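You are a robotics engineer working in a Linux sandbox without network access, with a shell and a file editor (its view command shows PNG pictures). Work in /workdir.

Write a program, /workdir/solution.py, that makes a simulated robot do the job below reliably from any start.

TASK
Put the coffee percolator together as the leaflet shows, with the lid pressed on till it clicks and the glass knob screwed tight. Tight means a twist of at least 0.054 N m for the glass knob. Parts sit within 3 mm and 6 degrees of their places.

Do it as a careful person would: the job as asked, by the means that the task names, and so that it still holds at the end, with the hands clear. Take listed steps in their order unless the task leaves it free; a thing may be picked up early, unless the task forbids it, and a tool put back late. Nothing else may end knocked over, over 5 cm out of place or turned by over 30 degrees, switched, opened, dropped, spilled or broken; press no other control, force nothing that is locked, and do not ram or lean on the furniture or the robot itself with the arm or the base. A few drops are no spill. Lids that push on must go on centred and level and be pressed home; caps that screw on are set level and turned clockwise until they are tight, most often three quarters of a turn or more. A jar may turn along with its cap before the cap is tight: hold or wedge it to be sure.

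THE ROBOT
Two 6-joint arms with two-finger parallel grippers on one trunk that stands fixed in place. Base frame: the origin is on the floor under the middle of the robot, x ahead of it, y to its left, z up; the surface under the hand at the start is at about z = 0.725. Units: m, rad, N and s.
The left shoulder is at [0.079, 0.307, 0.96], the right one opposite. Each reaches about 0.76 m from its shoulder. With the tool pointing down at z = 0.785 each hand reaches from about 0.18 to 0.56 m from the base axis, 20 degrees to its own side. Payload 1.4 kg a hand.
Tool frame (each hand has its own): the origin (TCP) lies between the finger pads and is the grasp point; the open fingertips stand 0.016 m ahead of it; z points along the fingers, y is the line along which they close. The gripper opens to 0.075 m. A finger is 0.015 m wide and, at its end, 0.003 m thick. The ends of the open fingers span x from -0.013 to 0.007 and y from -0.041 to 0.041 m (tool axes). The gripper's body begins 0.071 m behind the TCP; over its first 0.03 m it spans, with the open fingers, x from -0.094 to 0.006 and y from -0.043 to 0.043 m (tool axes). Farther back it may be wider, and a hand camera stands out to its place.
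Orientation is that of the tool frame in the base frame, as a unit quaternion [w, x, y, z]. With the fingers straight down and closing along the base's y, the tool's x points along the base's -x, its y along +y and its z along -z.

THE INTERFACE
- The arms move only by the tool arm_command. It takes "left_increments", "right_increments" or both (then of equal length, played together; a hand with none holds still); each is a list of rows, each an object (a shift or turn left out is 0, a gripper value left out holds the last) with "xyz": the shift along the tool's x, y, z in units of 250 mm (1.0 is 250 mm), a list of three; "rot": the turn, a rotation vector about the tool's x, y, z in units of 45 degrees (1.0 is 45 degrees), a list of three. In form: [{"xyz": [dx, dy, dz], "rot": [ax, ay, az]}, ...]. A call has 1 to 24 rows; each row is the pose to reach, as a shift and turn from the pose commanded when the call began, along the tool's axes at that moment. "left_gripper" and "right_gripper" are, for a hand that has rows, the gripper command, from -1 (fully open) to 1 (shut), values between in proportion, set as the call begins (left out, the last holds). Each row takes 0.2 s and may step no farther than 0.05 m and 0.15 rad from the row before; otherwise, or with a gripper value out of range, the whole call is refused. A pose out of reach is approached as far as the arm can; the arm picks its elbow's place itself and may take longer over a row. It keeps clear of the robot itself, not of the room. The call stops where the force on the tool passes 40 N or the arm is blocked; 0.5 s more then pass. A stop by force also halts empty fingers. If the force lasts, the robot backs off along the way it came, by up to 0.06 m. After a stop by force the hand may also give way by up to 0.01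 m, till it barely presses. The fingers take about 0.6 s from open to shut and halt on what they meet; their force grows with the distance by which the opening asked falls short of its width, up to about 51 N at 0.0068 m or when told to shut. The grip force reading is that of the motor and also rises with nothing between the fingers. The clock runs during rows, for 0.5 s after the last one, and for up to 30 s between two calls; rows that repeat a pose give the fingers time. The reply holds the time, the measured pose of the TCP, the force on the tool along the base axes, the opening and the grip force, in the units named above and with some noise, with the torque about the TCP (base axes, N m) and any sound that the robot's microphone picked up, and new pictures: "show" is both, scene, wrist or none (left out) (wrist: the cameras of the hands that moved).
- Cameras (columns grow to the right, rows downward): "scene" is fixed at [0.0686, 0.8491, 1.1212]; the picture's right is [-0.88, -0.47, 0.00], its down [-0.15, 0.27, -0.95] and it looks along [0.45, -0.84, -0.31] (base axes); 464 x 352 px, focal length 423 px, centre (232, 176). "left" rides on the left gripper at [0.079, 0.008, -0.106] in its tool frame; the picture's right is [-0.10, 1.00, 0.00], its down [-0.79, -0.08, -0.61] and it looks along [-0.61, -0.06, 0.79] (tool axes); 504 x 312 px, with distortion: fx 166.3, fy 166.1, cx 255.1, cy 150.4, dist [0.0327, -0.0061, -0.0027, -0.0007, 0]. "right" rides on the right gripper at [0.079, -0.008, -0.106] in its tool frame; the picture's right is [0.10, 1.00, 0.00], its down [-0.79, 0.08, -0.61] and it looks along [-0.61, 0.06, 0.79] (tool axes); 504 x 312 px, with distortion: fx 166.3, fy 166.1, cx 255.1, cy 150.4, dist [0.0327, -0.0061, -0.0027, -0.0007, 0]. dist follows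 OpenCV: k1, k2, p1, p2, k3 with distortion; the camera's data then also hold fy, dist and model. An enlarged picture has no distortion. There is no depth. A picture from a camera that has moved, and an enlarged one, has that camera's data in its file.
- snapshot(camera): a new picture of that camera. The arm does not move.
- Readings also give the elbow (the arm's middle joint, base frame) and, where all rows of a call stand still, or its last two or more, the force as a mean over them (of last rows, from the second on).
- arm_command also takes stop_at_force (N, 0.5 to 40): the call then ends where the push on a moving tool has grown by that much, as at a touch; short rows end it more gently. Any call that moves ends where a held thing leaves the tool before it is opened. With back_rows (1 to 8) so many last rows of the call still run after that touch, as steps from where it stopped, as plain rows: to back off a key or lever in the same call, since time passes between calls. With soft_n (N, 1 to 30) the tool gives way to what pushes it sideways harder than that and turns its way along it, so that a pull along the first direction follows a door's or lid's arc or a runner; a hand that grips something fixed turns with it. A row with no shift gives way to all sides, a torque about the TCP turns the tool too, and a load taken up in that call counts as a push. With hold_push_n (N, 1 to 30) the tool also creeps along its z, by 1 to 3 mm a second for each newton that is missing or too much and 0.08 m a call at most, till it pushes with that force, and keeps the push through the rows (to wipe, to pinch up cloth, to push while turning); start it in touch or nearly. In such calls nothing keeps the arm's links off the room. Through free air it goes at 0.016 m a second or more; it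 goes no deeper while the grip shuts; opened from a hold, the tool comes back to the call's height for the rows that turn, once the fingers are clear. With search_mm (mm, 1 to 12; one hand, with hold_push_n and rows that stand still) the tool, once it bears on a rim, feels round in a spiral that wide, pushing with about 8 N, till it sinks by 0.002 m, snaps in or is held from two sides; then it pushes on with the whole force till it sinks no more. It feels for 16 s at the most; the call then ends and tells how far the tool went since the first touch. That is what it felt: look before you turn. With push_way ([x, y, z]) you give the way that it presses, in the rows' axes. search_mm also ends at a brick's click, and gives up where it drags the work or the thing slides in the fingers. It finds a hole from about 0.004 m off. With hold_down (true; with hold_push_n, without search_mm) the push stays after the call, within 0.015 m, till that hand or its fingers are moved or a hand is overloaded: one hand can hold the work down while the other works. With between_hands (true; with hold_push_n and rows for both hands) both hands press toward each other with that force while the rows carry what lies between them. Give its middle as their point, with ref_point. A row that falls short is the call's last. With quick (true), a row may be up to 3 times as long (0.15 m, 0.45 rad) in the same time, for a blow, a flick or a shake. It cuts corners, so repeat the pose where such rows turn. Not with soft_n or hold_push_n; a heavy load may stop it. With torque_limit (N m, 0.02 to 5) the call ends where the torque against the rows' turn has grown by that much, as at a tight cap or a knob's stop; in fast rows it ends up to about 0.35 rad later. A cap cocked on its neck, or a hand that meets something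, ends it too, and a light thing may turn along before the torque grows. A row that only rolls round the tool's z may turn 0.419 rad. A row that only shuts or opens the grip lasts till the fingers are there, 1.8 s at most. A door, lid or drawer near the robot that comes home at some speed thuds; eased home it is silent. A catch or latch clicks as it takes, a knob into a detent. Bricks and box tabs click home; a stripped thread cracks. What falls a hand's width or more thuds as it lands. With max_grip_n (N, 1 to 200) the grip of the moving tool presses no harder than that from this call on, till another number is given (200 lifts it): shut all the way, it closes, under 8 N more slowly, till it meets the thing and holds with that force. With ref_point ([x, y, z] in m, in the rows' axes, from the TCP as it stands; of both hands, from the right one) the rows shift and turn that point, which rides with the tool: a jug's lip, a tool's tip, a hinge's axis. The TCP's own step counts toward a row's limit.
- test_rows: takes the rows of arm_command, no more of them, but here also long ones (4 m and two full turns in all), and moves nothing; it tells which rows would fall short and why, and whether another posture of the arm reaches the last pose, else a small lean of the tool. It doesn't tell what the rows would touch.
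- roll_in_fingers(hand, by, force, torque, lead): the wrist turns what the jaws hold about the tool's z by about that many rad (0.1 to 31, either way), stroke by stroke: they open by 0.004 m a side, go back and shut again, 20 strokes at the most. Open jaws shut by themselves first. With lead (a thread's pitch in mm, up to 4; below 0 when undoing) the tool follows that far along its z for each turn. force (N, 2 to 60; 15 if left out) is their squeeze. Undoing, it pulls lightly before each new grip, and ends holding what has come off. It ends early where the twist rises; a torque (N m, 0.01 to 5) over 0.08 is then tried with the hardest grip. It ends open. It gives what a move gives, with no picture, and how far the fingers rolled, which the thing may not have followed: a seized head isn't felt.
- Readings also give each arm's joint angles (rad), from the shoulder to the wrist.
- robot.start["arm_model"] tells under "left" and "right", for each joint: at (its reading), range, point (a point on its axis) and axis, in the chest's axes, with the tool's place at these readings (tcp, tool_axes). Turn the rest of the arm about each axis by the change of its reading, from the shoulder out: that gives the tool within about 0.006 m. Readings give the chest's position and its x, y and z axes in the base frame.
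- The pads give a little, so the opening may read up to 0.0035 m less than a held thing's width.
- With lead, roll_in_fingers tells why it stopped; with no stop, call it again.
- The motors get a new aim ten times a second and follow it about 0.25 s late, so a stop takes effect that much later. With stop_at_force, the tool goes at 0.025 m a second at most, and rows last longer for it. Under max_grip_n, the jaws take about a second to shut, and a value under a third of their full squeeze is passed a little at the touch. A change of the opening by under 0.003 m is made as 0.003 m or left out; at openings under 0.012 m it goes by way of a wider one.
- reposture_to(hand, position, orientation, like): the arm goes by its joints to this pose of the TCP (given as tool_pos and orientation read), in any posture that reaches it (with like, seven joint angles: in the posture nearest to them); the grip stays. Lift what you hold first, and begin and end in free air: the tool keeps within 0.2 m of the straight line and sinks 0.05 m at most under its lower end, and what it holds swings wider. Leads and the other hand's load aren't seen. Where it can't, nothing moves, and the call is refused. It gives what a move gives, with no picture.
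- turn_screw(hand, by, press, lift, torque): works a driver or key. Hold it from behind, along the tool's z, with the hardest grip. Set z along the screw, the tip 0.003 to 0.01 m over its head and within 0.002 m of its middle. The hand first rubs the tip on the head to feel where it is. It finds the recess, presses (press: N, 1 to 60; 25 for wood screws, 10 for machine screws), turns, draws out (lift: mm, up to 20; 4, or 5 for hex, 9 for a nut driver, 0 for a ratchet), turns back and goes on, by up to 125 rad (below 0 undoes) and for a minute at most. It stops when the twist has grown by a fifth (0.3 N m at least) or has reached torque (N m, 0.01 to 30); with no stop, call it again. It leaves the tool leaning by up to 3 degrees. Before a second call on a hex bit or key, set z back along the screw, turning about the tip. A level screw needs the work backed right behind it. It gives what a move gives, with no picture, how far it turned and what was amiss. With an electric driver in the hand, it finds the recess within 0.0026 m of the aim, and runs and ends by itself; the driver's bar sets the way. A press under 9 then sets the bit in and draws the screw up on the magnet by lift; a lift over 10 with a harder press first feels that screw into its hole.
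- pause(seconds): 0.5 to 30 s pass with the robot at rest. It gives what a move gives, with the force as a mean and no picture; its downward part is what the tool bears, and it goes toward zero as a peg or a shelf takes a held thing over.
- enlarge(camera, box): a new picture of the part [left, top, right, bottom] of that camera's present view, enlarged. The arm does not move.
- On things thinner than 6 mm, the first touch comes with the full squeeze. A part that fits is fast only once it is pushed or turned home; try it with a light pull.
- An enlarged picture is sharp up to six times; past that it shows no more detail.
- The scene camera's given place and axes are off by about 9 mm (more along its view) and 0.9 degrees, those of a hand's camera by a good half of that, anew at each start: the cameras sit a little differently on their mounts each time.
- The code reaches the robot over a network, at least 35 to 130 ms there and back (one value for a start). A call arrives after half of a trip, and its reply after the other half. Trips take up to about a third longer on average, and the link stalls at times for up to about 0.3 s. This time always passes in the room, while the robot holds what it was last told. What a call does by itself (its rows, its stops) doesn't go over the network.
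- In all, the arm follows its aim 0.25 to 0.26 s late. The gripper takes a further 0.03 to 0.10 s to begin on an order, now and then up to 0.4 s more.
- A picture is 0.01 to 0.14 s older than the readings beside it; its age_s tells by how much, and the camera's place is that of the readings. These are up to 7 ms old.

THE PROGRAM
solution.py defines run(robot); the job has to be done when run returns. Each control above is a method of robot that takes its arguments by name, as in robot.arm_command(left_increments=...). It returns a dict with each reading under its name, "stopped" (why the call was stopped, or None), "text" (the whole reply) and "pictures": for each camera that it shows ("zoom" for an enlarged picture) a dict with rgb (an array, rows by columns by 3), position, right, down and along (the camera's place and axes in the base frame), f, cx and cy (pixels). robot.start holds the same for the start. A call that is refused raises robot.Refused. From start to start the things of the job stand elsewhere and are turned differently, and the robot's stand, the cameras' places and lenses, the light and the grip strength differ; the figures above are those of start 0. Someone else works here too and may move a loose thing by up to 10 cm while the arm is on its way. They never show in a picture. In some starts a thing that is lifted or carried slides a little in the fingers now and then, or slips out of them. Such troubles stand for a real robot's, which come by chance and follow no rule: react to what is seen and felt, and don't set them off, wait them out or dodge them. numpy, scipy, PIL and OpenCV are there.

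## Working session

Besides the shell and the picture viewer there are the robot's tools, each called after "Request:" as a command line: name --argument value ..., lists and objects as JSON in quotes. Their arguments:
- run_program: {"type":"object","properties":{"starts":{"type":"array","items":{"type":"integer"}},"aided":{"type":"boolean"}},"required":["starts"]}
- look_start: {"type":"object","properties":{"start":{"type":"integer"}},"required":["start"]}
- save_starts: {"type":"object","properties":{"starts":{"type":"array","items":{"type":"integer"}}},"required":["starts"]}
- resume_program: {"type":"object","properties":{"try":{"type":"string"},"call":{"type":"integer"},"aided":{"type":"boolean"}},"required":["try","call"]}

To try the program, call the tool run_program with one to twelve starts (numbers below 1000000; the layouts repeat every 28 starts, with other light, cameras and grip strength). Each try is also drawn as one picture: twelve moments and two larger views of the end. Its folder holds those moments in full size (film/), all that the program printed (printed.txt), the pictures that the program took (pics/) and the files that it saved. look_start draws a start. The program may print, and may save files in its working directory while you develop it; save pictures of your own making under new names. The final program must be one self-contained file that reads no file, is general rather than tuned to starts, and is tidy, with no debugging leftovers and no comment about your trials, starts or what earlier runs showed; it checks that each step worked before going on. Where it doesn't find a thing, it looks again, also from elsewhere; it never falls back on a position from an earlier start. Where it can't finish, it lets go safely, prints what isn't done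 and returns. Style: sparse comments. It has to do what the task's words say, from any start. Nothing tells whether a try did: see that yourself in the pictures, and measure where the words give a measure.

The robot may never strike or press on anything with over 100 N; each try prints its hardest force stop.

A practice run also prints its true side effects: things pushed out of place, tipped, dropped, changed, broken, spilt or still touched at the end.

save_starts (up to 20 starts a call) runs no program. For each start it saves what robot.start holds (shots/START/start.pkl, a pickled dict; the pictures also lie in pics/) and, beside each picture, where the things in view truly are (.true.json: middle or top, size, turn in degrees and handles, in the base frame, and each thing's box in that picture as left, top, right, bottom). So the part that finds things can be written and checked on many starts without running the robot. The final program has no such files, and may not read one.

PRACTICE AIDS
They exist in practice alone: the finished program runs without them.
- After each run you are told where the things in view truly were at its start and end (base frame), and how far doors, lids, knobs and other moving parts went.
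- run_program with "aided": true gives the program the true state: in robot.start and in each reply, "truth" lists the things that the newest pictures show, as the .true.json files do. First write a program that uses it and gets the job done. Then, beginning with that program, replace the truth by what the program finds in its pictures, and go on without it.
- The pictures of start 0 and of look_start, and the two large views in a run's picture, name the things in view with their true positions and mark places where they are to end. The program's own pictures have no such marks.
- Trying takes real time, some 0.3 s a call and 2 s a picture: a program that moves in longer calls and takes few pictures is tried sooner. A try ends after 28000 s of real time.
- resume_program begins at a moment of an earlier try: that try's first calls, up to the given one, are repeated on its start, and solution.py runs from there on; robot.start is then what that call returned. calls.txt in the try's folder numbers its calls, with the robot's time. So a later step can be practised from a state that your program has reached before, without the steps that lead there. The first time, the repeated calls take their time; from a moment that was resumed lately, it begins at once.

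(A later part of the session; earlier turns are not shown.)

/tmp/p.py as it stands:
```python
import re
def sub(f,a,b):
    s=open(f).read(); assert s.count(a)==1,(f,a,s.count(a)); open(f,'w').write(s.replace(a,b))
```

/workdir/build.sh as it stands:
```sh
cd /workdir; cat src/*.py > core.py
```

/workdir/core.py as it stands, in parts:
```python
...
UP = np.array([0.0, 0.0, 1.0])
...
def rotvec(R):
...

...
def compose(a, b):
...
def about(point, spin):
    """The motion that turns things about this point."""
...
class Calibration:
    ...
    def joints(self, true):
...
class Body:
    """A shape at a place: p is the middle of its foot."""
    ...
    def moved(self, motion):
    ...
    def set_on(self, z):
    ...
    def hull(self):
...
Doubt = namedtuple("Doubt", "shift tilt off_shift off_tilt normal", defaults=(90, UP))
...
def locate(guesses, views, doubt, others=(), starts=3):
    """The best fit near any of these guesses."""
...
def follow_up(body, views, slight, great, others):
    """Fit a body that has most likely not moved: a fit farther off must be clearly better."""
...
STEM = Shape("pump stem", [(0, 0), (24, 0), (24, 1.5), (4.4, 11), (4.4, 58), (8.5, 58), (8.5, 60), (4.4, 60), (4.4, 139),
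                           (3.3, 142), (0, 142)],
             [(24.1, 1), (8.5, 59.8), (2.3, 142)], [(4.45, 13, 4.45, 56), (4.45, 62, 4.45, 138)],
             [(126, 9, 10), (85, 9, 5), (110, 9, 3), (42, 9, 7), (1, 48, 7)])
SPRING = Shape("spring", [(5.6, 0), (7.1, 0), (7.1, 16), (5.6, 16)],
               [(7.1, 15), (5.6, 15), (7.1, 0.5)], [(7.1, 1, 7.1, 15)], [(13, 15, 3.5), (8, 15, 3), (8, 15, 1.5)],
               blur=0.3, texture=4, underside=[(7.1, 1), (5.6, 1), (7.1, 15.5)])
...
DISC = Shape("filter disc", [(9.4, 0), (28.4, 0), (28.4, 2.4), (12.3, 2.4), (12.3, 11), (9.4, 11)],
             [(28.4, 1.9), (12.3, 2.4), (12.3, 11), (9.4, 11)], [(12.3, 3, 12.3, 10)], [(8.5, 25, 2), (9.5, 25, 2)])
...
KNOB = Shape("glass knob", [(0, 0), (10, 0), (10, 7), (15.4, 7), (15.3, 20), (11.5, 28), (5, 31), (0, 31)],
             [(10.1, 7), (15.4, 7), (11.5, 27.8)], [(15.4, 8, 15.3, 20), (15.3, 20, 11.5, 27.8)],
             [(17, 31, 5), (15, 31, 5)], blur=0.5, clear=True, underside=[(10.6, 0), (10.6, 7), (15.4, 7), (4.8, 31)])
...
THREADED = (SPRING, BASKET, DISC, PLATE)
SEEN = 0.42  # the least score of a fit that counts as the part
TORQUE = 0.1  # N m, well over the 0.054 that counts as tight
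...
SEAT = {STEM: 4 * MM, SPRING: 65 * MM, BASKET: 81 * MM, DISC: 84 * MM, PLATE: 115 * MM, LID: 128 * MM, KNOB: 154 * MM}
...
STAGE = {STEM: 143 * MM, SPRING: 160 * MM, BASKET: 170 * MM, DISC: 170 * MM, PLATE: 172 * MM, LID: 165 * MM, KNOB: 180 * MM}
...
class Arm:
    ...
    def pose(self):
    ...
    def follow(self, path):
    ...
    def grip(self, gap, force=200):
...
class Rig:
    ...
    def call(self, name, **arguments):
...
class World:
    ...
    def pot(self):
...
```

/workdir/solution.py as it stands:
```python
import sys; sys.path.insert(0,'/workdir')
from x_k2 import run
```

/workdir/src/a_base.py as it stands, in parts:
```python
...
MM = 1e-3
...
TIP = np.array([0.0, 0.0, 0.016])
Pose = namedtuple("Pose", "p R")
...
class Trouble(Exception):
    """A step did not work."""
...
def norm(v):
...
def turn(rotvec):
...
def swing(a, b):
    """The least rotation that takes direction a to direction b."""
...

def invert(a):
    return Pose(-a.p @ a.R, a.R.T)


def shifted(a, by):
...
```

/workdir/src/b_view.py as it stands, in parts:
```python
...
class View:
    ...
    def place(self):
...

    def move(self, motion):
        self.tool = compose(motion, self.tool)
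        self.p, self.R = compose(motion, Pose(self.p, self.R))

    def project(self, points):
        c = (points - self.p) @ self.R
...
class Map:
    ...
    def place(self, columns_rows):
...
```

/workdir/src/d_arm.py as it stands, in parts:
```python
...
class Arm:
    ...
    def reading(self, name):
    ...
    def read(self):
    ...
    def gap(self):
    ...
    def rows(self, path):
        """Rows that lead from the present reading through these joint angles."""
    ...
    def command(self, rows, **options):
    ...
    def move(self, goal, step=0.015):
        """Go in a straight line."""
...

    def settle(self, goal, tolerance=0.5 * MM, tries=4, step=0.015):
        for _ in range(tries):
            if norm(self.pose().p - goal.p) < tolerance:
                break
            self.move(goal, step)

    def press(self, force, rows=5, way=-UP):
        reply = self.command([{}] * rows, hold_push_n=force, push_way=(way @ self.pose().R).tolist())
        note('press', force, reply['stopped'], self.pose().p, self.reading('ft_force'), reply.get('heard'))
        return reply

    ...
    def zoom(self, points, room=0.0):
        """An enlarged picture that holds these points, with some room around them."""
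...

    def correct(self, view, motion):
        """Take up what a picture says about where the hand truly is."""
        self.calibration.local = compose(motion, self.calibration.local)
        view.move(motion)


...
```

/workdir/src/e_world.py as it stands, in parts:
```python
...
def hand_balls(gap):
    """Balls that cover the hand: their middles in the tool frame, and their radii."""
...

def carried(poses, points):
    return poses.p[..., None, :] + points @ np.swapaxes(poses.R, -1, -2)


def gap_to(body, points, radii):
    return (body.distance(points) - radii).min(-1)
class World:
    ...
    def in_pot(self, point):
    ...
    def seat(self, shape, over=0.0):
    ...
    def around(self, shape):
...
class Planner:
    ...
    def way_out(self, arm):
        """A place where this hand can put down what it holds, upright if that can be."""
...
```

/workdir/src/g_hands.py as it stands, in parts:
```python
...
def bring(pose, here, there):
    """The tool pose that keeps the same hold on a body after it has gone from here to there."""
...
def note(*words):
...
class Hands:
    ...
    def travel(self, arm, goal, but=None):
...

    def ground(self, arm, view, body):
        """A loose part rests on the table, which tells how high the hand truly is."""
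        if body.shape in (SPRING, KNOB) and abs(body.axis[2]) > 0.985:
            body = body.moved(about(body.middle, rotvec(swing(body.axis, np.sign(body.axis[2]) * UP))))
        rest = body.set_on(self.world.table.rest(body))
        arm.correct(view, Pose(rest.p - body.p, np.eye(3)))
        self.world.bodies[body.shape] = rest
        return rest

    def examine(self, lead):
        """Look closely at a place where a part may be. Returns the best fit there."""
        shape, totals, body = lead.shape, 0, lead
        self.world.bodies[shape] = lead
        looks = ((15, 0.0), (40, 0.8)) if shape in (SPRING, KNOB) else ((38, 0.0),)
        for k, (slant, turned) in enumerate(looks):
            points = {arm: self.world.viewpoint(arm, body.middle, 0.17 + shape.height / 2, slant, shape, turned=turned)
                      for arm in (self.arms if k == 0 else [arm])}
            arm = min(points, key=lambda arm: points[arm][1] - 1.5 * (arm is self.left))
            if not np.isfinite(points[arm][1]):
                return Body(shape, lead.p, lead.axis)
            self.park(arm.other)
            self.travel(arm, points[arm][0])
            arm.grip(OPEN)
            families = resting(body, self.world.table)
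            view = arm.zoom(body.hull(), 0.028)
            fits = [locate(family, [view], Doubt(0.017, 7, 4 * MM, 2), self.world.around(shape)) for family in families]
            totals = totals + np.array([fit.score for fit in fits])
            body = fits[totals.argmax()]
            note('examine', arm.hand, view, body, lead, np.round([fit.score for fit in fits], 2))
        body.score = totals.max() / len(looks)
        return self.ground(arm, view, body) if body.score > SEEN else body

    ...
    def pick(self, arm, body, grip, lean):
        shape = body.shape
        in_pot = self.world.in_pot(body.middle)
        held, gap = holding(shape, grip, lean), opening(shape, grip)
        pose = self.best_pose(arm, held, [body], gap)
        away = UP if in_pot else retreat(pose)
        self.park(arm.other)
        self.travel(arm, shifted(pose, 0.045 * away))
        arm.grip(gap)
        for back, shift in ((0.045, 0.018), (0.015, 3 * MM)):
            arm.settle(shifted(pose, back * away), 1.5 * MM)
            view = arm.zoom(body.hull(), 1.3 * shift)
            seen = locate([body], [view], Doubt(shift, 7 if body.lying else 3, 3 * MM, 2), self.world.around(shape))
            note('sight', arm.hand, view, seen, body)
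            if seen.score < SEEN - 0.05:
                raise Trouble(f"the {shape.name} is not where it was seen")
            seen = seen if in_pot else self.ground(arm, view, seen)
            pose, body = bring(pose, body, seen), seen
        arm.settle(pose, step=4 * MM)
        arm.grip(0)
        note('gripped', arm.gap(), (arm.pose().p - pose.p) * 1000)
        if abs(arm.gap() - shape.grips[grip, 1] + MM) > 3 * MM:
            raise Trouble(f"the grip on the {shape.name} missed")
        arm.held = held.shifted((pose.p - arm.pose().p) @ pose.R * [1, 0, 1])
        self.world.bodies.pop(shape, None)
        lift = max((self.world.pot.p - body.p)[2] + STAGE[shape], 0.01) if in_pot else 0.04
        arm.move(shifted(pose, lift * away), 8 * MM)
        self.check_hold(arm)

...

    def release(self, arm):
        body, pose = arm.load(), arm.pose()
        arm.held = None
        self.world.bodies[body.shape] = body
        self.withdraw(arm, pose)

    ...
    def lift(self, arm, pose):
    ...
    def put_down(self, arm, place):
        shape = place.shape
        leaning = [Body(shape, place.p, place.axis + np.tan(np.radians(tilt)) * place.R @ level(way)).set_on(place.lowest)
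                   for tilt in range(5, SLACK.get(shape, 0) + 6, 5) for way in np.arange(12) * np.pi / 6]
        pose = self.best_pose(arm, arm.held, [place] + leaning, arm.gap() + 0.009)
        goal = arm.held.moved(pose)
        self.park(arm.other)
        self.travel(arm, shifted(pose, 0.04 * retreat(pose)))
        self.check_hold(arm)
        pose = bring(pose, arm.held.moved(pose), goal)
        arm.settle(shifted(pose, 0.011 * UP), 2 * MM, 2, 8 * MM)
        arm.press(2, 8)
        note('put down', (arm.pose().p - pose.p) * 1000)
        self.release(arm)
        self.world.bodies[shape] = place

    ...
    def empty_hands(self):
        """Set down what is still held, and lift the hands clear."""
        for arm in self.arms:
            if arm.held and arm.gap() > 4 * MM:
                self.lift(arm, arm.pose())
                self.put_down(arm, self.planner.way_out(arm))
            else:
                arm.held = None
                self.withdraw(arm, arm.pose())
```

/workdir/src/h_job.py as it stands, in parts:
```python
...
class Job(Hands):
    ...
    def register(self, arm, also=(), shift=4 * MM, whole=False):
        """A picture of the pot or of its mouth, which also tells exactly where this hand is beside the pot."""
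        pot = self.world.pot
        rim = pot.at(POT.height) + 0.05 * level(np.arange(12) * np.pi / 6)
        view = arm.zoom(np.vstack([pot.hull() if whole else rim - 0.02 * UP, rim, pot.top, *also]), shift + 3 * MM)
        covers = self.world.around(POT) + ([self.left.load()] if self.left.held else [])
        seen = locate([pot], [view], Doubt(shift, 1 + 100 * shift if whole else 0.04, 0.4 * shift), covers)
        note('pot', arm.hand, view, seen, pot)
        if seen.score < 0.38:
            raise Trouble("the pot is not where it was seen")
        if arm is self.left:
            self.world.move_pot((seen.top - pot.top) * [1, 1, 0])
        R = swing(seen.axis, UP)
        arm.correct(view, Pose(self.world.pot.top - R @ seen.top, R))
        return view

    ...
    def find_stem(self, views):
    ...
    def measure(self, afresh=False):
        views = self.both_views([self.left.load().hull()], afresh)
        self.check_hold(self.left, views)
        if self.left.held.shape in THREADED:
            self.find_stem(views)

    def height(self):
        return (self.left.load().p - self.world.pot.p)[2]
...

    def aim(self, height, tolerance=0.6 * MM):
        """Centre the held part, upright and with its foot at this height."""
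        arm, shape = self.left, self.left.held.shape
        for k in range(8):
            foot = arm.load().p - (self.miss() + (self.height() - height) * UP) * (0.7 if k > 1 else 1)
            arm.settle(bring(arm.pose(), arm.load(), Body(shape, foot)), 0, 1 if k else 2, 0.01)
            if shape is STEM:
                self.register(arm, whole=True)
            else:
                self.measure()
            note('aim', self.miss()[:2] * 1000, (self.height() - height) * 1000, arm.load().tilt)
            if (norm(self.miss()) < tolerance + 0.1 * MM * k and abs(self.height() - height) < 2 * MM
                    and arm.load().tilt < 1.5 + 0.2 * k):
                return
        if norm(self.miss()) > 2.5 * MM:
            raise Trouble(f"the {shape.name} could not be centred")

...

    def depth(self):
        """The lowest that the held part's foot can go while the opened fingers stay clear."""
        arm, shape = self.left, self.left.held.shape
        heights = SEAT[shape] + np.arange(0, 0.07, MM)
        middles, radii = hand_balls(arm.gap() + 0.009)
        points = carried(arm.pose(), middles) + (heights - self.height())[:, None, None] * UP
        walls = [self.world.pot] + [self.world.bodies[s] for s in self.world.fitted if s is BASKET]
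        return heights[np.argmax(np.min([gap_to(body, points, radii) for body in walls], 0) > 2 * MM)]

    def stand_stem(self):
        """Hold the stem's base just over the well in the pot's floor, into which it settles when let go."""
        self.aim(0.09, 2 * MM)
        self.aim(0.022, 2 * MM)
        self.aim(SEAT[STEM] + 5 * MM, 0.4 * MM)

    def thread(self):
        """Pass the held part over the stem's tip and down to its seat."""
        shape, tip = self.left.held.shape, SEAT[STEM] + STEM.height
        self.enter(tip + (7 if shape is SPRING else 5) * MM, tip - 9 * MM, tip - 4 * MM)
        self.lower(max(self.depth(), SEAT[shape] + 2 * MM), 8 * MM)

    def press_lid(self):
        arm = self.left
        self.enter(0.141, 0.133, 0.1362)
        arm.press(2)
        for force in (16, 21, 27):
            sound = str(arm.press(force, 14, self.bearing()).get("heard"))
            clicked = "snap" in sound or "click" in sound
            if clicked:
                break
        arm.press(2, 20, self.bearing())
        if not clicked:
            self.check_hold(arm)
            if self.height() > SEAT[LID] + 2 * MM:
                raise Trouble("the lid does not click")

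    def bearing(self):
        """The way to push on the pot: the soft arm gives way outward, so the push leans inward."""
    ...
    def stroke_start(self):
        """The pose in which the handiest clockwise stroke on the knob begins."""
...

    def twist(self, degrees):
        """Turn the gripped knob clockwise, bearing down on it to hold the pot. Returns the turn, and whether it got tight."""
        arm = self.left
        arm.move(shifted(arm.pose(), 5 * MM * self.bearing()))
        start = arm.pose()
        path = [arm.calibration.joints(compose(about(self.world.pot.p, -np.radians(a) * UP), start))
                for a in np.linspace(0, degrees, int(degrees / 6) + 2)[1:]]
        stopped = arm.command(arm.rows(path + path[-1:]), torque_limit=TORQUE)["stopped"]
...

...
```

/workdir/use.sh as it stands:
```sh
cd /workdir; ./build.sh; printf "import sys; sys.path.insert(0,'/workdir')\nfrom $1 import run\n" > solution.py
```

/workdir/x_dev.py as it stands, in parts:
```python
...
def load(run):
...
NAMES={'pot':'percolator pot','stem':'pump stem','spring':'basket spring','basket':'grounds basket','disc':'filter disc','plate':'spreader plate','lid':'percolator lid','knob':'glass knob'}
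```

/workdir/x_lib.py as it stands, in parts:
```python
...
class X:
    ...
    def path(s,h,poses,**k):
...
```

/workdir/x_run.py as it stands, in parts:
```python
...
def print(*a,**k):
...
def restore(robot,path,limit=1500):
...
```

```bash
cd /workdir; ls runs/019_start7 | head -30 | tr '\n' ' '; cat > /tmp/a.py <<'E'
import sys; sys.path.insert(0,'/workdir')
from x_dev import *
L=load('runs/019_start7')
for i in range(len(L)-40,len(L)):
    n,k,r,t=L[i]
    if r.get('truth') and i>630:
        T={t['name']:t for t in r['truth']}
        print(i,[(x[-4:],T[x]['yaw'],T[x]['foot_top_z']) for x in T if x in('percolator pot','glass knob','percolator lid')]); last=T
    if r.get('stopped'): print(i,r['stopped'],r['left_moment'],r['left_ft_force'])
print(last.get('glass knob'))
E
python3 /tmp/a.py; tail -3 runs/019_start7/calls.txt | cut -c1-200
```

```text
calls.txt ck_basket.pkl ck_disc.pkl ck_knob.pkl ck_lid.pkl ck_plate.pkl ck_screw.pkl ck_spring.pkl ck_stem.pkl film film.png log.pkl notes.txt ov pics printed.txt solution.py 631 [(' pot', -135.0, [0.725, 0.86]), (' lid', -136.0, [0.853, 0.886]), ('knob', -25.0, [0.879, 0.91])]
632 [(' pot', -135.0, [0.725, 0.86]), (' lid', -136.0, [0.853, 0.886]), ('knob', -25.0, [0.879, 0.91])]
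633 [(' pot', -135.0, [0.725, 0.86]), (' lid', -136.0, [0.853, 0.886]), ('knob', -25.0, [0.879, 0.91])]
634 [(' pot', -135.0, [0.725, 0.86]), (' lid', -136.0, [0.853, 0.886]), ('knob', -25.0, [0.879, 0.91])]
635 [(' pot', -135.0, [0.725, 0.86]), (' lid', -136.0, [0.853, 0.886]), ('knob', -25.0, [0.879, 0.91])]
636 [(' pot', -135.0, [0.725, 0.86]), (' lid', -136.0, [0.853, 0.886]), ('knob', -25.0, [0.879, 0.91])]
637 [(' pot', -135.0, [0.725, 0.86]), (' lid', -136.0, [0.853, 0.886]), ('knob', -25.0, [0.879, 0.91])]
638 [(' pot', -135.0, [0.725, 0.86]), (' lid', -136.0, [0.853, 0.886]), ('knob', -25.0, [0.879, 0.91])]
639 [(' pot', -137.0, [0.725, 0.86]), (' lid', -139.0, [0.853, 0.886]), ('knob', -65.0, [0.879, 0.91])]
639 stopped in row 8 (left hand): the torque grew by the amount asked; the commanded pose is now the measured one [0.0, 0.07, -0.06] [2.4, -1.2, 1.8]
640 [(' pot', -137.0, [0.725, 0.86]), (' lid', -139.0, [0.853, 0.886]), ('knob', -65.0, [0.879, 0.91])]
641 [(' pot', -137.0, [0.725, 0.86]), (' lid', -139.0, [0.853, 0.886]), ('knob', -65.0, [0.879, 0.91])]
642 [(' pot', -137.0, [0.725, 0.86]), (' lid', -139.0, [0.853, 0.886]), ('knob', -65.0, [0.879, 0.91])]
643 [(' pot', -137.0, [0.725, 0.86]), (' lid', -139.0, [0.853, 0.886]), ('knob', -65.0, [0.879, 0.91])]
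644 [(' pot', -137.0, [0.725, 0.86]), (' lid', -139.0, [0.853, 0.886]), ('knob', -65.0, [0.879, 0.91])]
645 [(' pot', -137.0, [0.725, 0.86]), (' lid', -139.0, [0.853, 0.886]), ('knob', -65.0, [0.879, 0.91])]
646 [(' pot', -141.0, [0.725, 0.86]), (' lid', -143.0, [0.853, 0.886]), ('knob', -66.0, [0.879, 0.91])]
646 stopped in row 2 (left hand): the torque grew by the amount asked; the commanded pose is now the measured one [0.09, -0.03, -0.11] [-3.3, 2.1, -0.1]
647 [(' pot', -141.0, [0.725, 0.86]), (' lid', -143.0, [0.853, 0.886]), ('knob', -66.0, [0.879, 0.91])]
648 [(' pot', -141.0, [0.725, 0.86]), (' lid', -143.0, [0.853, 0.886]), ('knob', -66.0, [0.879, 0.91])]
649 [(' pot', -141.0, [0.725, 0.86]), (' lid', -143.0, [0.853, 0.886]), ('knob', -66.0, [0.879, 0.91])]
650 [(' pot', -141.0, [0.725, 0.86]), (' lid', -143.0, [0.853, 0.886]), ('knob', -66.0, [0.879, 0.91])]
{'name': 'glass knob', 'centre': [0.482, 0.043, 0.895], 'size': [0.032, 0.032, 0.031], 'yaw': -66.0, 'tilt': 0, 'foot_top_z': [0.879, 0.91]}
648 947.4 s arm_command
649 951.6 s arm_command
650 955.1 s arm_command
```

View /workdir/runs/019_start7/film.png

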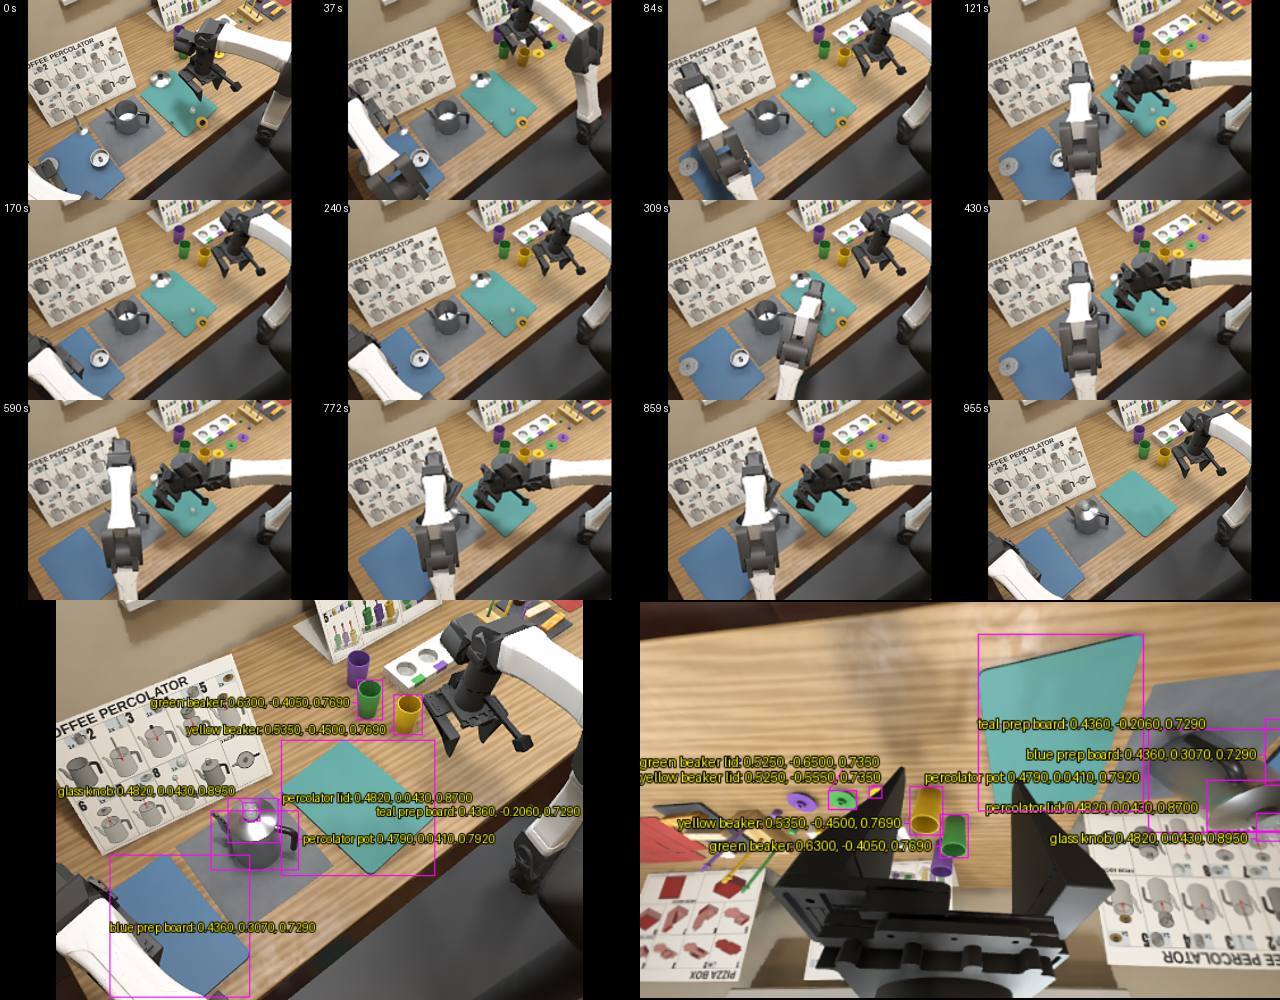

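```bash
cd /workdir; cat > x_k3.py <<'E'
from x_run import *
def run(robot):
    robot,J,_=restore(robot,'/workdir/runs/019_start7/ck_screw.pkl',900); J.rig.reply=robot.start; arm=J.left; arm.held=None
    def rep(tag):
        r=J.rig.call('pause',seconds=1.5); T=robot.truth; y=[T[NAMES[n]]['yaw'] for n in ('pot','lid','knob')]
        builtins.print(tag,'hand %.1f'%np.degrees(rotvec(arm.pose().R@R0.T)[2]),'pot',y[0],'lid-pot',y[1]-y[0],'knob-lid',(y[2]-y[1])%360,'Mz',r['left_moment'][2],'F',r['left_ft_force'],r.get('heard') or '')
    def step(d):
        start=arm.pose(); path=[arm.calibration.joints(compose(about(J.world.pot.p,-np.radians(a)*UP),start)) for a in np.linspace(0,d,int(abs(d)/2)+2)[1:]]
        arm.follow(path)
    R0=arm.pose().R; rep('start')
    for d in (10,10,5,5,3,3,3,3,3,3,3,3): step(d); rep('cw')
    for d in (1,1,1,1,2,2,2,3,3,5): step(-d); rep('ccw')
    for d in (10,10,5): step(d); rep('cw')
    arm.grip(0.046); rep('open')
E
./use.sh x_k3
```

```text
(no output)
```

Request:
resume_program --try "019_start7" --call 638 --aided true

```text
start 7: the program ran to its end; ended at 1019 s after 53 calls; force stops 0; side effects: none; picture: runs/021_start7/film.png
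truly, at the start (base frame, m): percolator pot middle [0.478, 0.042, 0.792], turned -135.0 degrees; pump stem middle [0.575, 0.22, 0.804], turned -170.0 degrees; basket spring middle [0.362, -0.106, 0.741], turned 74.0 degrees; grounds basket middle [0.411, 0.227, 0.753], turned 42.0 degrees; filter disc middle [0.283, -0.216, 0.738], turned 106.0 degrees; spreader plate middle [0.517, 0.405, 0.742], turned 3.0 degrees; percolator lid middle [0.58, -0.214, 0.749], turned 174.0 degrees; glass knob middle [0.353, -0.219, 0.748], turned -92.0 degrees; blue prep board middle [0.436, 0.307, 0.729], turned -86.0 degrees; teal prep board middle [0.436, -0.206, 0.729], turned -85.0 degrees; yellow beaker middle [0.535, -0.45, 0.769], turned -90.0 degrees
truly, at the end (base frame, m): percolator pot middle [0.478, 0.041, 0.792], turned -151.0 degrees; pump stem middle [0.482, 0.042, 0.8], turned 155.0 degrees; basket spring middle [0.483, 0.042, 0.798], turned 113.0 degrees; grounds basket middle [0.483, 0.042, 0.826], turned 18.0 degrees; filter disc middle [0.483, 0.041, 0.814], turned 175.0 degrees; spreader plate middle [0.483, 0.042, 0.849], turned -50.0 degrees; percolator lid middle [0.481, 0.042, 0.87], turned -154.0 degrees; glass knob middle [0.481, 0.042, 0.895], turned -81.0 degrees; percolator leaflet middle [0.739, 0.1, 0.858], turned -97.0 degrees; teal prep board middle [0.436, -0.206, 0.729], turned -85.0 degrees; blue prep board middle [0.436, 0.307, 0.729], turned -86.0 degrees
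start hand -0.0 pot -135.0 lid-pot -1.0 knob-lid 111.0 Mz 0.03 F [2.8, -2.5, 6.1] 
cw hand -9.4 pot -135.0 lid-pot -1.0 knob-lid 102.0 Mz 0.05 F [2.7, -1.3, 3.9] 
cw hand -19.3 pot -135.0 lid-pot -1.0 knob-lid 92.0 Mz 0.05 F [-2.8, 2.6, 1.0] 
cw hand -24.6 pot -135.0 lid-pot -1.0 knob-lid 87.0 Mz 0.07 F [-2.0, 0.5, 2.1] 
cw hand -29.3 pot -135.0 lid-pot -1.0 knob-lid 82.0 Mz 0.08 F [1.8, -2.0, 5.2] 
cw hand -32.2 pot -135.0 lid-pot -1.0 knob-lid 79.0 Mz 0.08 F [-1.8, 0.7, 1.0] 
cw hand -35.1 pot -135.0 lid-pot -1.0 knob-lid 76.0 Mz 0.06 F [-2.9, 1.3, 0.7] 
cw hand -38.4 pot -135.0 lid-pot -1.0 knob-lid 73.0 Mz 0.07 F [-3.0, 0.9, 1.0] 
cw hand -40.6 pot -136.0 lid-pot -2.0 knob-lid 73.0 Mz 0.22 F [-1.2, -0.2, 3.2] 
cw hand -43.8 pot -139.0 lid-pot -2.0 knob-lid 73.0 Mz 0.19 F [-3.7, 0.5, 1.6] 
cw hand -46.6 pot -142.0 lid-pot -2.0 knob-lid 73.0 Mz 0.18 F [-1.3, -0.2, 2.8] 
cw hand -49.5 pot -144.0 lid-pot -3.0 knob-lid 73.0 Mz 0.18 F [-0.5, 0.6, 3.3] 
cw hand -52.7 pot -147.0 lid-pot -3.0 knob-lid 73.0 Mz 0.14 F [-1.6, 0.7, 1.6] 
ccw hand -52.7 pot -147.0 lid-pot -3.0 knob-lid 73.0 Mz 0.07 F [2.2, -1.6, 5.2] 
ccw hand -52.4 pot -147.0 lid-pot -3.0 knob-lid 73.0 Mz -0.07 F [1.9, -0.5, 3.9] 
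ccw hand -51.9 pot -147.0 lid-pot -3.0 knob-lid 74.0 Mz -0.11 F [2.6, -0.5, 4.0] 
ccw hand -51.2 pot -147.0 lid-pot -3.0 knob-lid 75.0 Mz -0.12 F [1.5, -1.0, 5.0] 
ccw hand -49.1 pot -147.0 lid-pot -3.0 knob-lid 77.0 Mz -0.06 F [1.5, -0.7, 3.3] 
ccw hand -47.2 pot -147.0 lid-pot -3.0 knob-lid 78.0 Mz -0.09 F [-0.5, -0.2, 1.7] 
ccw hand -45.2 pot -147.0 lid-pot -3.0 knob-lid 80.0 Mz -0.08 F [1.8, -1.9, 2.8] 
ccw hand -41.9 pot -147.0 lid-pot -3.0 knob-lid 84.0 Mz -0.05 F [1.9, -1.7, 2.8] 
ccw hand -39.1 pot -147.0 lid-pot -3.0 knob-lid 86.0 Mz -0.11 F [-3.0, 1.0, 2.1] 
ccw hand -33.7 pot -147.0 lid-pot -3.0 knob-lid 92.0 Mz -0.08 F [-2.0, 0.9, 1.4] 
cw hand -42.2 pot -147.0 lid-pot -3.0 knob-lid 84.0 Mz 0.03 F [-2.4, 2.0, 2.6] 
cw hand -52.0 pot -147.0 lid-pot -3.0 knob-lid 74.0 Mz 0.12 F [-3.2, 1.1, 1.4] 
cw hand -57.0 pot -151.0 lid-pot -3.0 knob-lid 73.0 Mz 0.14 F [-2.9, 0.4, 0.1] 
open hand -57.7 pot -151.0 lid-pot -3.0 knob-lid 73.0 Mz 0.04 F [-1.1, 0.5, 0.7]
```

```bash
cd /workdir
cat > /tmp/e3.py <<'E'
import sys; sys.path.insert(0,'/tmp')
from p import sub
s=open('src/d_arm.py').read()
a=s.index('    def settle('); b=s.index('    def press(')
s=s[:a]+'''    def settle(self, goal, tolerance=0.5 * MM, step=0.015, point=np.zeros(3)):
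        """Bring this point of the tool to its goal. The joints stick and slip, so small errors are taken by halves."""
        for k in range(6):
            here = self.pose()
            miss, spin = carried(goal, point[None])[0] - carried(here, point[None])[0], rotvec(here.R.T @ goal.R)
            if norm(miss * [1, 1, 0.5]) < tolerance and norm(spin) < 0.02:
                return
            if k > 1 and norm(miss) > 6 * MM:
                self.move(shifted(here, -2 * miss))
                raise Trouble("the hand is held up")
            share = 1 if norm(miss) > 2.5 * MM else 0.55
            self.move(Pose(here.p + share * (goal.p - here.p), here.R @ turn(share * spin)), step)

'''+s[b:]
open('src/d_arm.py','w').write(s)
sub('src/e_world.py','''def carried(poses, points):
    return poses.p[..., None, :] + points @ np.swapaxes(poses.R, -1, -2)


''','')
sub('src/a_base.py','''def invert(a):''','''def carried(poses, points):
    return poses.p[..., None, :] + points @ np.swapaxes(poses.R, -1, -2)


def invert(a):''')
s=open('src/g_hands.py').read()
a=s.index('    def ground('); b=s.index('    def examine(')
s=s[:a]+'''    def ground(self, arm, view, body):
        """Set a fitted part on the table. A large one tells how high the hand truly is; a small one is too vague for that."""
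        surface = self.world.table.rest(body)
        if body.shape in (SPRING, KNOB):
            if abs(body.axis[2]) > 0.985:
                body = body.moved(about(body.middle, rotvec(swing(body.axis, np.sign(body.axis[2]) * UP))))
            ray = body.middle - view.p
            rest = body.shifted((surface - body.lowest) * ray / ray[2])
        else:
            rest = body.set_on(surface)
            arm.correct(Pose(rest.p - body.p, np.eye(3)))
        self.world.bodies[body.shape] = rest
        return rest

    def feel_table(self, arm):
        """Touch the table with the fingertips to learn how high the hand truly is."""
        arm.press(2, 9)
        middles, radii = hand_balls(arm.gap())
        points = carried(arm.pose(), middles)
        error = (points[:, 2] - radii - self.world.table.height(points)).min()
        note('felt', error * 1000)
        arm.correct(Pose(-np.clip(error, -7 * MM, 7 * MM) * UP, np.eye(3)))

'''+s[b:]
a=s.index('        for back, shift in ((0.045, 0.018)'); b=s.index('    def release(')
s=s[:a]+'''        for back, shift in ((0.045, 0.018), (0.015, 4 * MM)):
            if shape is SPRING and back < 0.04 and not in_pot:
                arm.move(shifted(pose, 3 * MM * UP), 6 * MM)
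                self.feel_table(arm)
            arm.settle(shifted(pose, back * away), 1.5 * MM)
            view = arm.zoom(body.hull(), 1.3 * shift)
            seen = locate([body], [view], Doubt(shift, 7 if body.lying else 3, 3 * MM, 2), self.world.around(shape))
            note('sight', arm.hand, view, seen, body)
            if seen.score < SEEN - 0.05:
                raise Trouble(f"the {shape.name} is not where it was seen")
            seen = seen if in_pot else self.ground(arm, view, seen)
            pose, body = bring(pose, body, seen), seen
        arm.settle(pose, 0.8 * MM, 4 * MM)
        arm.grip(0)
        note('gripped', arm.gap() * 1000, (arm.pose().p - pose.p) * 1000)
        if abs(arm.gap() - shape.grips[grip, 1] + MM) > 3 * MM:
            raise Trouble(f"the grip on the {shape.name} missed")
        arm.held = held.shifted((pose.p - arm.pose().p) @ pose.R * [1, 0, 1])
        self.world.bodies.pop(shape, None)
        self.raise_load(arm)

    def raise_load(self, arm):
        """Lift the held part off the table or out of the pot, and measure it."""
        if not self.world.in_pot(arm.load().middle):
            self.lift(arm, arm.pose())
            return self.check_hold(arm)
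        for _ in range(2):
            rise = (self.world.pot.p - arm.load().p)[2] + STAGE[arm.held.shape]
            arm.move(shifted(arm.pose(), max(rise, 0) * UP), 8 * MM)
            self.check_hold(arm)

    def check_hold(self, arm, views=None):
        """Measure how the part lies in the fingers; it may have slid down or swung."""
        guess = arm.load()
        if arm.gap() < 4 * MM:
            raise Trouble(f"the {guess.shape.name} slipped out of the fingers")
        views = views or [arm.zoom(np.vstack([guess.hull(), guess.hull() - 0.01 * UP]), 8 * MM)]
        tool, others = views[0].tool, self.world.around(guess.shape)
        tip, hinge = tool.p + tool.R @ TIP, tool.R[:, 1]
        body = follow_up(guess, views, Doubt(0.8 * MM, 0.5, 0.5 * MM, 1, hinge), Doubt(4 * MM, 6, MM, 2, hinge), others)
        if body.score < 0.62:
            down = hinge * hinge[2] - UP
            slid = [guess.shifted(d * down) for d in np.arange(0, np.clip(guess.hull()[:, 2].max() - tip[2], MM, 0.03), 6 * MM)]
            swung = [guess.moved(about(tip, hinge * np.radians(a))) for a in range(-40, 41, 10) if a]
            other = locate(slid + swung, views, Doubt(5 * MM, 6, MM, 2, hinge), others)
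            body = other if other.score > body.score + 0.08 else body
        note('held', arm.hand, views, body, guess)
        if body.score < 0.3:
            raise Trouble(f"the {guess.shape.name} is not in the fingers as it was")
        arm.held = body.moved(invert(tool))

'''+s[b:]
open('src/g_hands.py','w').write(s)
sub('src/g_hands.py','arm.settle(shifted(pose, 0.011 * UP), 2 * MM, 2, 8 * MM)','arm.settle(shifted(pose, 0.011 * UP), 2 * MM, 8 * MM)')
sub('src/g_hands.py','''                self.lift(arm, arm.pose())
                self.put_down(arm, self.planner.way_out(arm))''','''                self.raise_load(arm)
                self.put_down(arm, self.planner.way_out(arm))''')
sub('src/d_arm.py','''    def correct(self, view, motion):
        """Take up what a picture says about where the hand truly is."""
        self.calibration.local = compose(motion, self.calibration.local)
        view.move(motion)
''','''    def correct(self, motion):
        """Take up what was learnt about where the hand truly is."""
        self.calibration.local = compose(motion, self.calibration.local)
''')
sub('src/b_view.py','''    def move(self, motion):
        self.tool = compose(motion, self.tool)
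        self.p, self.R = compose(motion, Pose(self.p, self.R))

''','')
sub('src/h_job.py','''        arm.correct(view, Pose(self.world.pot.top - R @ seen.top, R))
''','''        arm.correct(Pose(self.world.pot.top - R @ seen.top, R))
        view.place()
''')
sub('src/h_job.py','''        if self.left.held.shape in THREADED:
            self.find_stem(views)

    def height''','''        if self.left.held.shape is SPRING or (self.left.held.shape in THREADED and self.height() > 0.162):
            self.find_stem(views)

    def height''')
s=open('src/h_job.py').read()
a=s.index('    def aim('); b=s.index('    def depth(')
s=s[:a]+'''    def centre(self, height, tolerance):
        arm = self.left
        foot = Body(arm.held.shape, arm.load().p - self.miss() + (height - self.height()) * UP)
        arm.settle(bring(arm.pose(), arm.load(), foot), tolerance, 8 * MM, arm.held.p)

    def aim(self, height, tolerance=0.7 * MM):
        """Centre the held part, upright and with its foot at this height, until the pictures agree."""
        arm = self.left
        for k in range(7):
            self.centre(height, 0.8 * tolerance)
            if arm.held.shape is STEM:
                self.register(arm, whole=True)
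            else:
                self.measure()
            note('aim', self.miss()[:2] * 1000, (self.height() - height) * 1000, arm.load().tilt)
            if norm(self.miss()) < tolerance + 0.1 * MM * k and abs(self.height() - height) < 2 * MM and arm.load().tilt < 2:
                return
        if norm(self.miss()) > 2.5 * MM:
            raise Trouble(f"the {arm.held.shape.name} could not be centred")

    def lower(self, height, step):
        """Go down step by step. Where the part meets something, ease off and return False."""
        arm = self.left
        start, drop = arm.pose(), self.height() - height
        for depth in np.linspace(0, drop, int(abs(drop) / step) + 2)[1:]:
            arm.move(shifted(start, -depth * UP), 3 * MM)
            lag = arm.pose().p - start.p + depth * UP
            if norm(lag) > 4.5 * MM:
                note('blocked', self.height() * 1000, lag * 1000, arm.reading('ft_force'))
                arm.move(shifted(arm.pose(), (abs(lag[2]) + MM) * UP), 3 * MM)
                return False
        return True

    def enter(self, over, inside, limit):
        """Aim at one height and go down to another, until the part is seen to have got below the limit."""
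        arm = self.left
        for _ in range(4):
            self.aim(over)
            self.lower(inside, 6 * MM)
            self.measure()
            note('entered', self.height() * 1000, self.miss()[:2] * 1000, arm.load().tilt)
            if self.height() < limit and norm(self.miss()) < 4.5 * MM and arm.load().tilt < (8 if arm.held.shape is SPRING else 4):
                return
            self.raise_load(arm)
            self.measure(afresh=True)
        raise Trouble(f"the {arm.held.shape.name} does not go in")

'''+s[b:]
a=s.index('    def stand_stem('); b=s.index('    def press_lid(')
s=s[:a]+'''    def stand_stem(self):
        """Hold the stem's base just over the well in the pot's floor, into which it settles when let go."""
        self.centre(STAGE[STEM], 2 * MM)
        for height, tolerance in ((0.08, 2 * MM), (0.02, 2 * MM), (SEAT[STEM] + 5 * MM, 0.5 * MM)):
            if not self.lower(height, 8 * MM):
                return
            self.aim(height, tolerance)

    def thread(self):
        """Pass the held part over the stem's tip and down to its seat."""
        shape, tip = self.left.held.shape, SEAT[STEM] + STEM.height
        self.enter(tip + (7 if shape is SPRING else 5) * MM, tip - 13 * MM, tip - 8 * MM)
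        depth = max(self.depth(), SEAT[shape] + 2 * MM)
        if self.lower(depth, 8 * MM) and shape is DISC:
            self.centre(depth, 0.7 * MM)

'''+s[b:]
a=s.index('    def twist(')
s=s[:a]+'''    def twist(self, degrees, step, **options):
        """Turn the gripped knob clockwise. Returns whether the torque stopped it."""
        arm, start = self.left, self.left.pose()
        path = [arm.calibration.joints(compose(about(self.world.pot.p, -np.radians(a) * UP), start))
                for a in np.linspace(0, degrees, int(degrees / step) + 1)[1:]]
        stopped = arm.command(arm.rows(path + path[-1:]), **options)["stopped"]
        self.turned -= np.degrees(rotvec(arm.pose().R @ start.R.T)[2])
        note('twist', self.turned, stopped and stopped[:40], arm.gap(), arm.reading('ft_force'), arm.reading('moment'))
        if stopped and "torque" not in stopped:
            raise Trouble("the hand was stopped on the knob")
        return bool(stopped)

    def stroke(self):
        """Grip the knob, bear down on it to hold the pot, and turn. Returns whether it is tight."""
        arm = self.left
        arm.grip(0.046)
        arm.move(self.stroke_start())
        self.register(arm)
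        arm.settle(self.stroke_start(), 0.8 * MM)
        arm.grip(0, 30)
        if abs(arm.gap() - 0.03) > 3 * MM:
            raise Trouble("the grip on the knob missed")
        arm.move(shifted(arm.pose(), 5 * MM * self.bearing()))
        if not self.twist(60, 6, torque_limit=TORQUE):
            return False
        # A stop by torque springs back a little, so the last turn is a plain one, in which the pot slips.
        self.twist(10, 2)
        self.rig.call("pause", seconds=1.5)
        note('proof', arm.reading('moment'))
        return arm.reading("moment")[2] > TORQUE

    def screw_knob(self, attempt):
        arm = self.left
        if arm.held:
            arm.held = None
            arm.press(3)
            self.twist(30, 6)
        else:
            self.travel(arm, shifted(self.stroke_start(), 0.04 * UP))
            self.register(arm, shift=0.02, whole=True)
        self.tight = any(self.stroke() for _ in range(20))
        if not self.tight:
            raise Trouble("the knob does not get tight")
'''
open('src/h_job.py','w').write(s)
E
python3 /tmp/e3.py; ./use.sh x_full; python3 -c "import core"; grep -n "settle(" src/*.py | cut -c1-140
cat > x_p1.py <<'E'
from x_run import *
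import sys
run,ck=sys.argv[1:3]
J,_=pickle.load(open(f'runs/{run}/ck_{ck}.pkl','rb'))
L=load('runs/'+run); T={t['name']:t for t in L[0][2]['truth']}
print({k:T[NAMES[k]] for k in (ck,)})
E
for s in 6 12; do grep -E "examine|plan|TROUBLE|sight" runs/017_start$s/notes.txt | sed -E 's/ +/ /g' | cut -c1-130 | tail -22 | head -12; done
```

```text
src/d_arm.py:68:    def settle(self, goal, tolerance=0.5 * MM, step=0.015, point=np.zeros(3)):
src/g_hands.py:156:            arm.settle(shifted(pose, back * away), 1.5 * MM)
src/g_hands.py:164:        arm.settle(pose, 0.8 * MM, 4 * MM)
src/g_hands.py:230:        arm.settle(shifted(pose, 0.011 * UP), 2 * MM, 8 * MM)
src/h_job.py:73:        arm.settle(bring(arm.pose(), arm.load(), foot), tolerance, 8 * MM, arm.held.p)
src/h_job.py:247:        arm.settle(self.stroke_start(), 0.8 * MM)
[42 121s] #2 examine left stem sc 0.86 d [-0.7 -1.6 0.4] da 1.0 tilt 0.2 [np.float64(0.86)]
[42 121s] plan left 0 20 None
[45 125s] #3 sight left stem sc 0.87 d [0.1 0. 0.4] da 0.2 tilt 0.3
[47 127s] #4 sight left stem sc 0.87 d [ 0.3 -0.1 -1. ] da 0.1 tilt 0.2
[77 180s] #15 examine left spring sc 0.71 d [5.5 5.8 0.3] da 91.0 tilt 91.0 [np.float64(0.59), np.float64(0.71)]
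[80 184s] #16 examine left spring sc 0.73 d [ 4.6 5.1 -0.4] da 88.7 tilt 88.7 [np.float64(0.69), np.float64(0.73)]
[80 188s] TROUBLE no grip on the spring
[115 246s] #18 examine left spring sc 0.69 d [1.5 4. 1.3] da 90.6 tilt 90.6 [np.float64(0.58), np.float64(0.69)]
[118 250s] #19 examine left spring sc 0.71 d [ 0.8 5.8 -0.2] da 90.7 tilt 90.7 [np.float64(0.63), np.float64(0.71)]
[118 255s] TROUBLE no grip on the spring
[153 314s] #21 examine left spring sc 0.65 d [-1.2 3.1 -0.8] da 3.5 tilt 3.5 [np.float64(0.65), np.float64(0.65)]
[156 318s] #22 examine left spring sc 0.76 d [-0.7 4.3 0. ] da 90.8 tilt 90.8 [np.float64(0.62), np.float64(0.76)]
[130 330s] #10 examine left stem sc 0.29 d [ 18.9 -21.3 1.6] da 1.1 tilt 98.1 [np.float64(0.29)]
[133 335s] #11 examine left stem sc 0.44 d [-12.4 1.6 0. ] da 2.4 tilt 98.2 [np.float64(0.44)]
[136 340s] #12 examine left stem sc 0.40 d [ 12. -15.3 1.4] da 2.0 tilt 98.1 [np.float64(0.4)]
[136 342s] plan left 3 90 (array([0.352, 0.298, 0.757]), array([ 0. , 0.99, -0.14]))
[139 347s] #13 sight left stem sc 0.47 d [-5. 8.9 -0.7] da 1.6 tilt 98.3
[141 349s] #14 sight left stem sc 0.42 d [-1.5 3.4 -1.3] da 0.7 tilt 97.6
[146 354s] TROUBLE the grip on the pump stem missed
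[180 426s] #16 examine left stem sc 0.78 d [ 6.2 1.2 -6.1] da 1.6 tilt 97.9 [np.float64(0.78)]
[180 428s] plan left 1 140 (array([0.352, 0.298, 0.757]), array([ 0. , 0.99, -0.14]))
[184 434s] #17 sight left stem sc 0.80 d [ 4.5 -1.1 -5.6] da 0.0 tilt 97.8
[188 438s] #18 sight left stem sc 0.69 d [ 2.2 -1.5 -2.4] da 1.7 tilt 99.5
[189 440s] TROUBLE stopped in row 5 (left hand): the force on the tool passed its limit at 40 N (the readings are from after the s
```

```bash
cd /workdir; ls -d runs/007_* | tr '\n' ' '; cat > /tmp/a.py <<'E'
import sys; sys.path.insert(0,'/workdir')
from x_data import *
import glob
for s in range(14):
    try: L=load(f'runs/007_start{s}')
    except Exception as e: continue
    T={}
    for n,k,r,t in L:
        for x in r.get('truth') or []: T.setdefault(x['name'],x)
    out=[]
    for n in ('spring','knob','stem'):
        a=T[NAMES[n]]; c=np.array(a['centre'][:2]); best=-9
        for b in ('teal prep board','blue prep board'):
            B=T[b]; y=np.radians(B['yaw']); d=np.abs((c-B['centre'][:2])@np.array([[np.cos(y),-np.sin(y)],[np.sin(y),np.cos(y)]])); best=max(best,(np.array(B['size'][:2])/2-d).min())
        out.append(f"{n} {c} in {best*1000:.0f} t{a['tilt']} z{a['foot_top_z'][0]}")
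    print(s,' | '.join(out))
print(T['teal prep board'])
E
python3 /tmp/a.py; python3 mont.py v/a.jpg 4 0.8 runs/017_start6/ov/01[5-9]*.jpg runs/017_start6/ov/02[0-2]*.jpg
```

```text
runs/007_start1 runs/007_start11 runs/007_start12 runs/007_start13 runs/007_start28 runs/007_start3 runs/007_start30 runs/007_start4 runs/007_start6 runs/007_start7 runs/007_start8 runs/007_start9 1 spring [ 0.525 -0.146] in 15 t0 z0.733 | knob [ 0.526 -0.208] in 77 t0 z0.733 | stem [0.781 0.306] in -105 t98 z0.701
3 spring [ 0.228 -0.253] in 23 t0 z0.733 | knob [ 0.267 -0.006] in -50 t180 z0.725 | stem [0.484 0.31 ] in 33 t0 z0.733
4 spring [ 0.489 -0.116] in 94 t0 z0.733 | knob [ 0.588 -0.144] in 66 t0 z0.733 | stem [0.775 0.482] in -98 t98 z0.701
6 spring [ 0.334 -0.112] in -14 t90 z0.722 | knob [ 0.639 -0.191] in 5 t0 z0.733 | stem [0.501 0.208] in 9 t0 z0.733
7 spring [ 0.362 -0.106] in 4 t0 z0.733 | knob [ 0.353 -0.219] in 66 t0 z0.733 | stem [0.575 0.22 ] in 14 t0 z0.733
8 spring [ 0.593 -0.266] in 6 t0 z0.733 | knob [ 0.336 -0.211] in 6 t0 z0.733 | stem [0.598 0.285] in 13 t0 z0.733
9 spring [ 0.363 -0.086] in 42 t0 z0.733 | knob [ 0.299 -0.161] in 36 t0 z0.733 | stem [0.429 0.321] in 76 t0 z0.733
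11 spring [ 0.637 -0.049] in -19 t90 z0.722 | knob [ 0.373 -0.248] in 7 t0 z0.733 | stem [0.661 0.299] in 41 t0 z0.733
12 spring [ 0.625 -0.126] in 45 t0 z0.733 | knob [ 0.529 -0.142] in 94 t0 z0.733 | stem [0.725 0.359] in -95 t98 z0.701
13 spring [ 0.413 -0.083] in 50 t0 z0.733 | knob [ 0.531 -0.153] in 10 t0 z0.733 | stem [0.379 0.368] in 3 t0 z0.733
{'name': 'teal prep board', 'centre': [0.509, -0.055, 0.729], 'size': [0.22, 0.3, 0.008], 'yaw': -77.0, 'tilt': 0, 'foot_top_z': [0.725, 0.733]}
```

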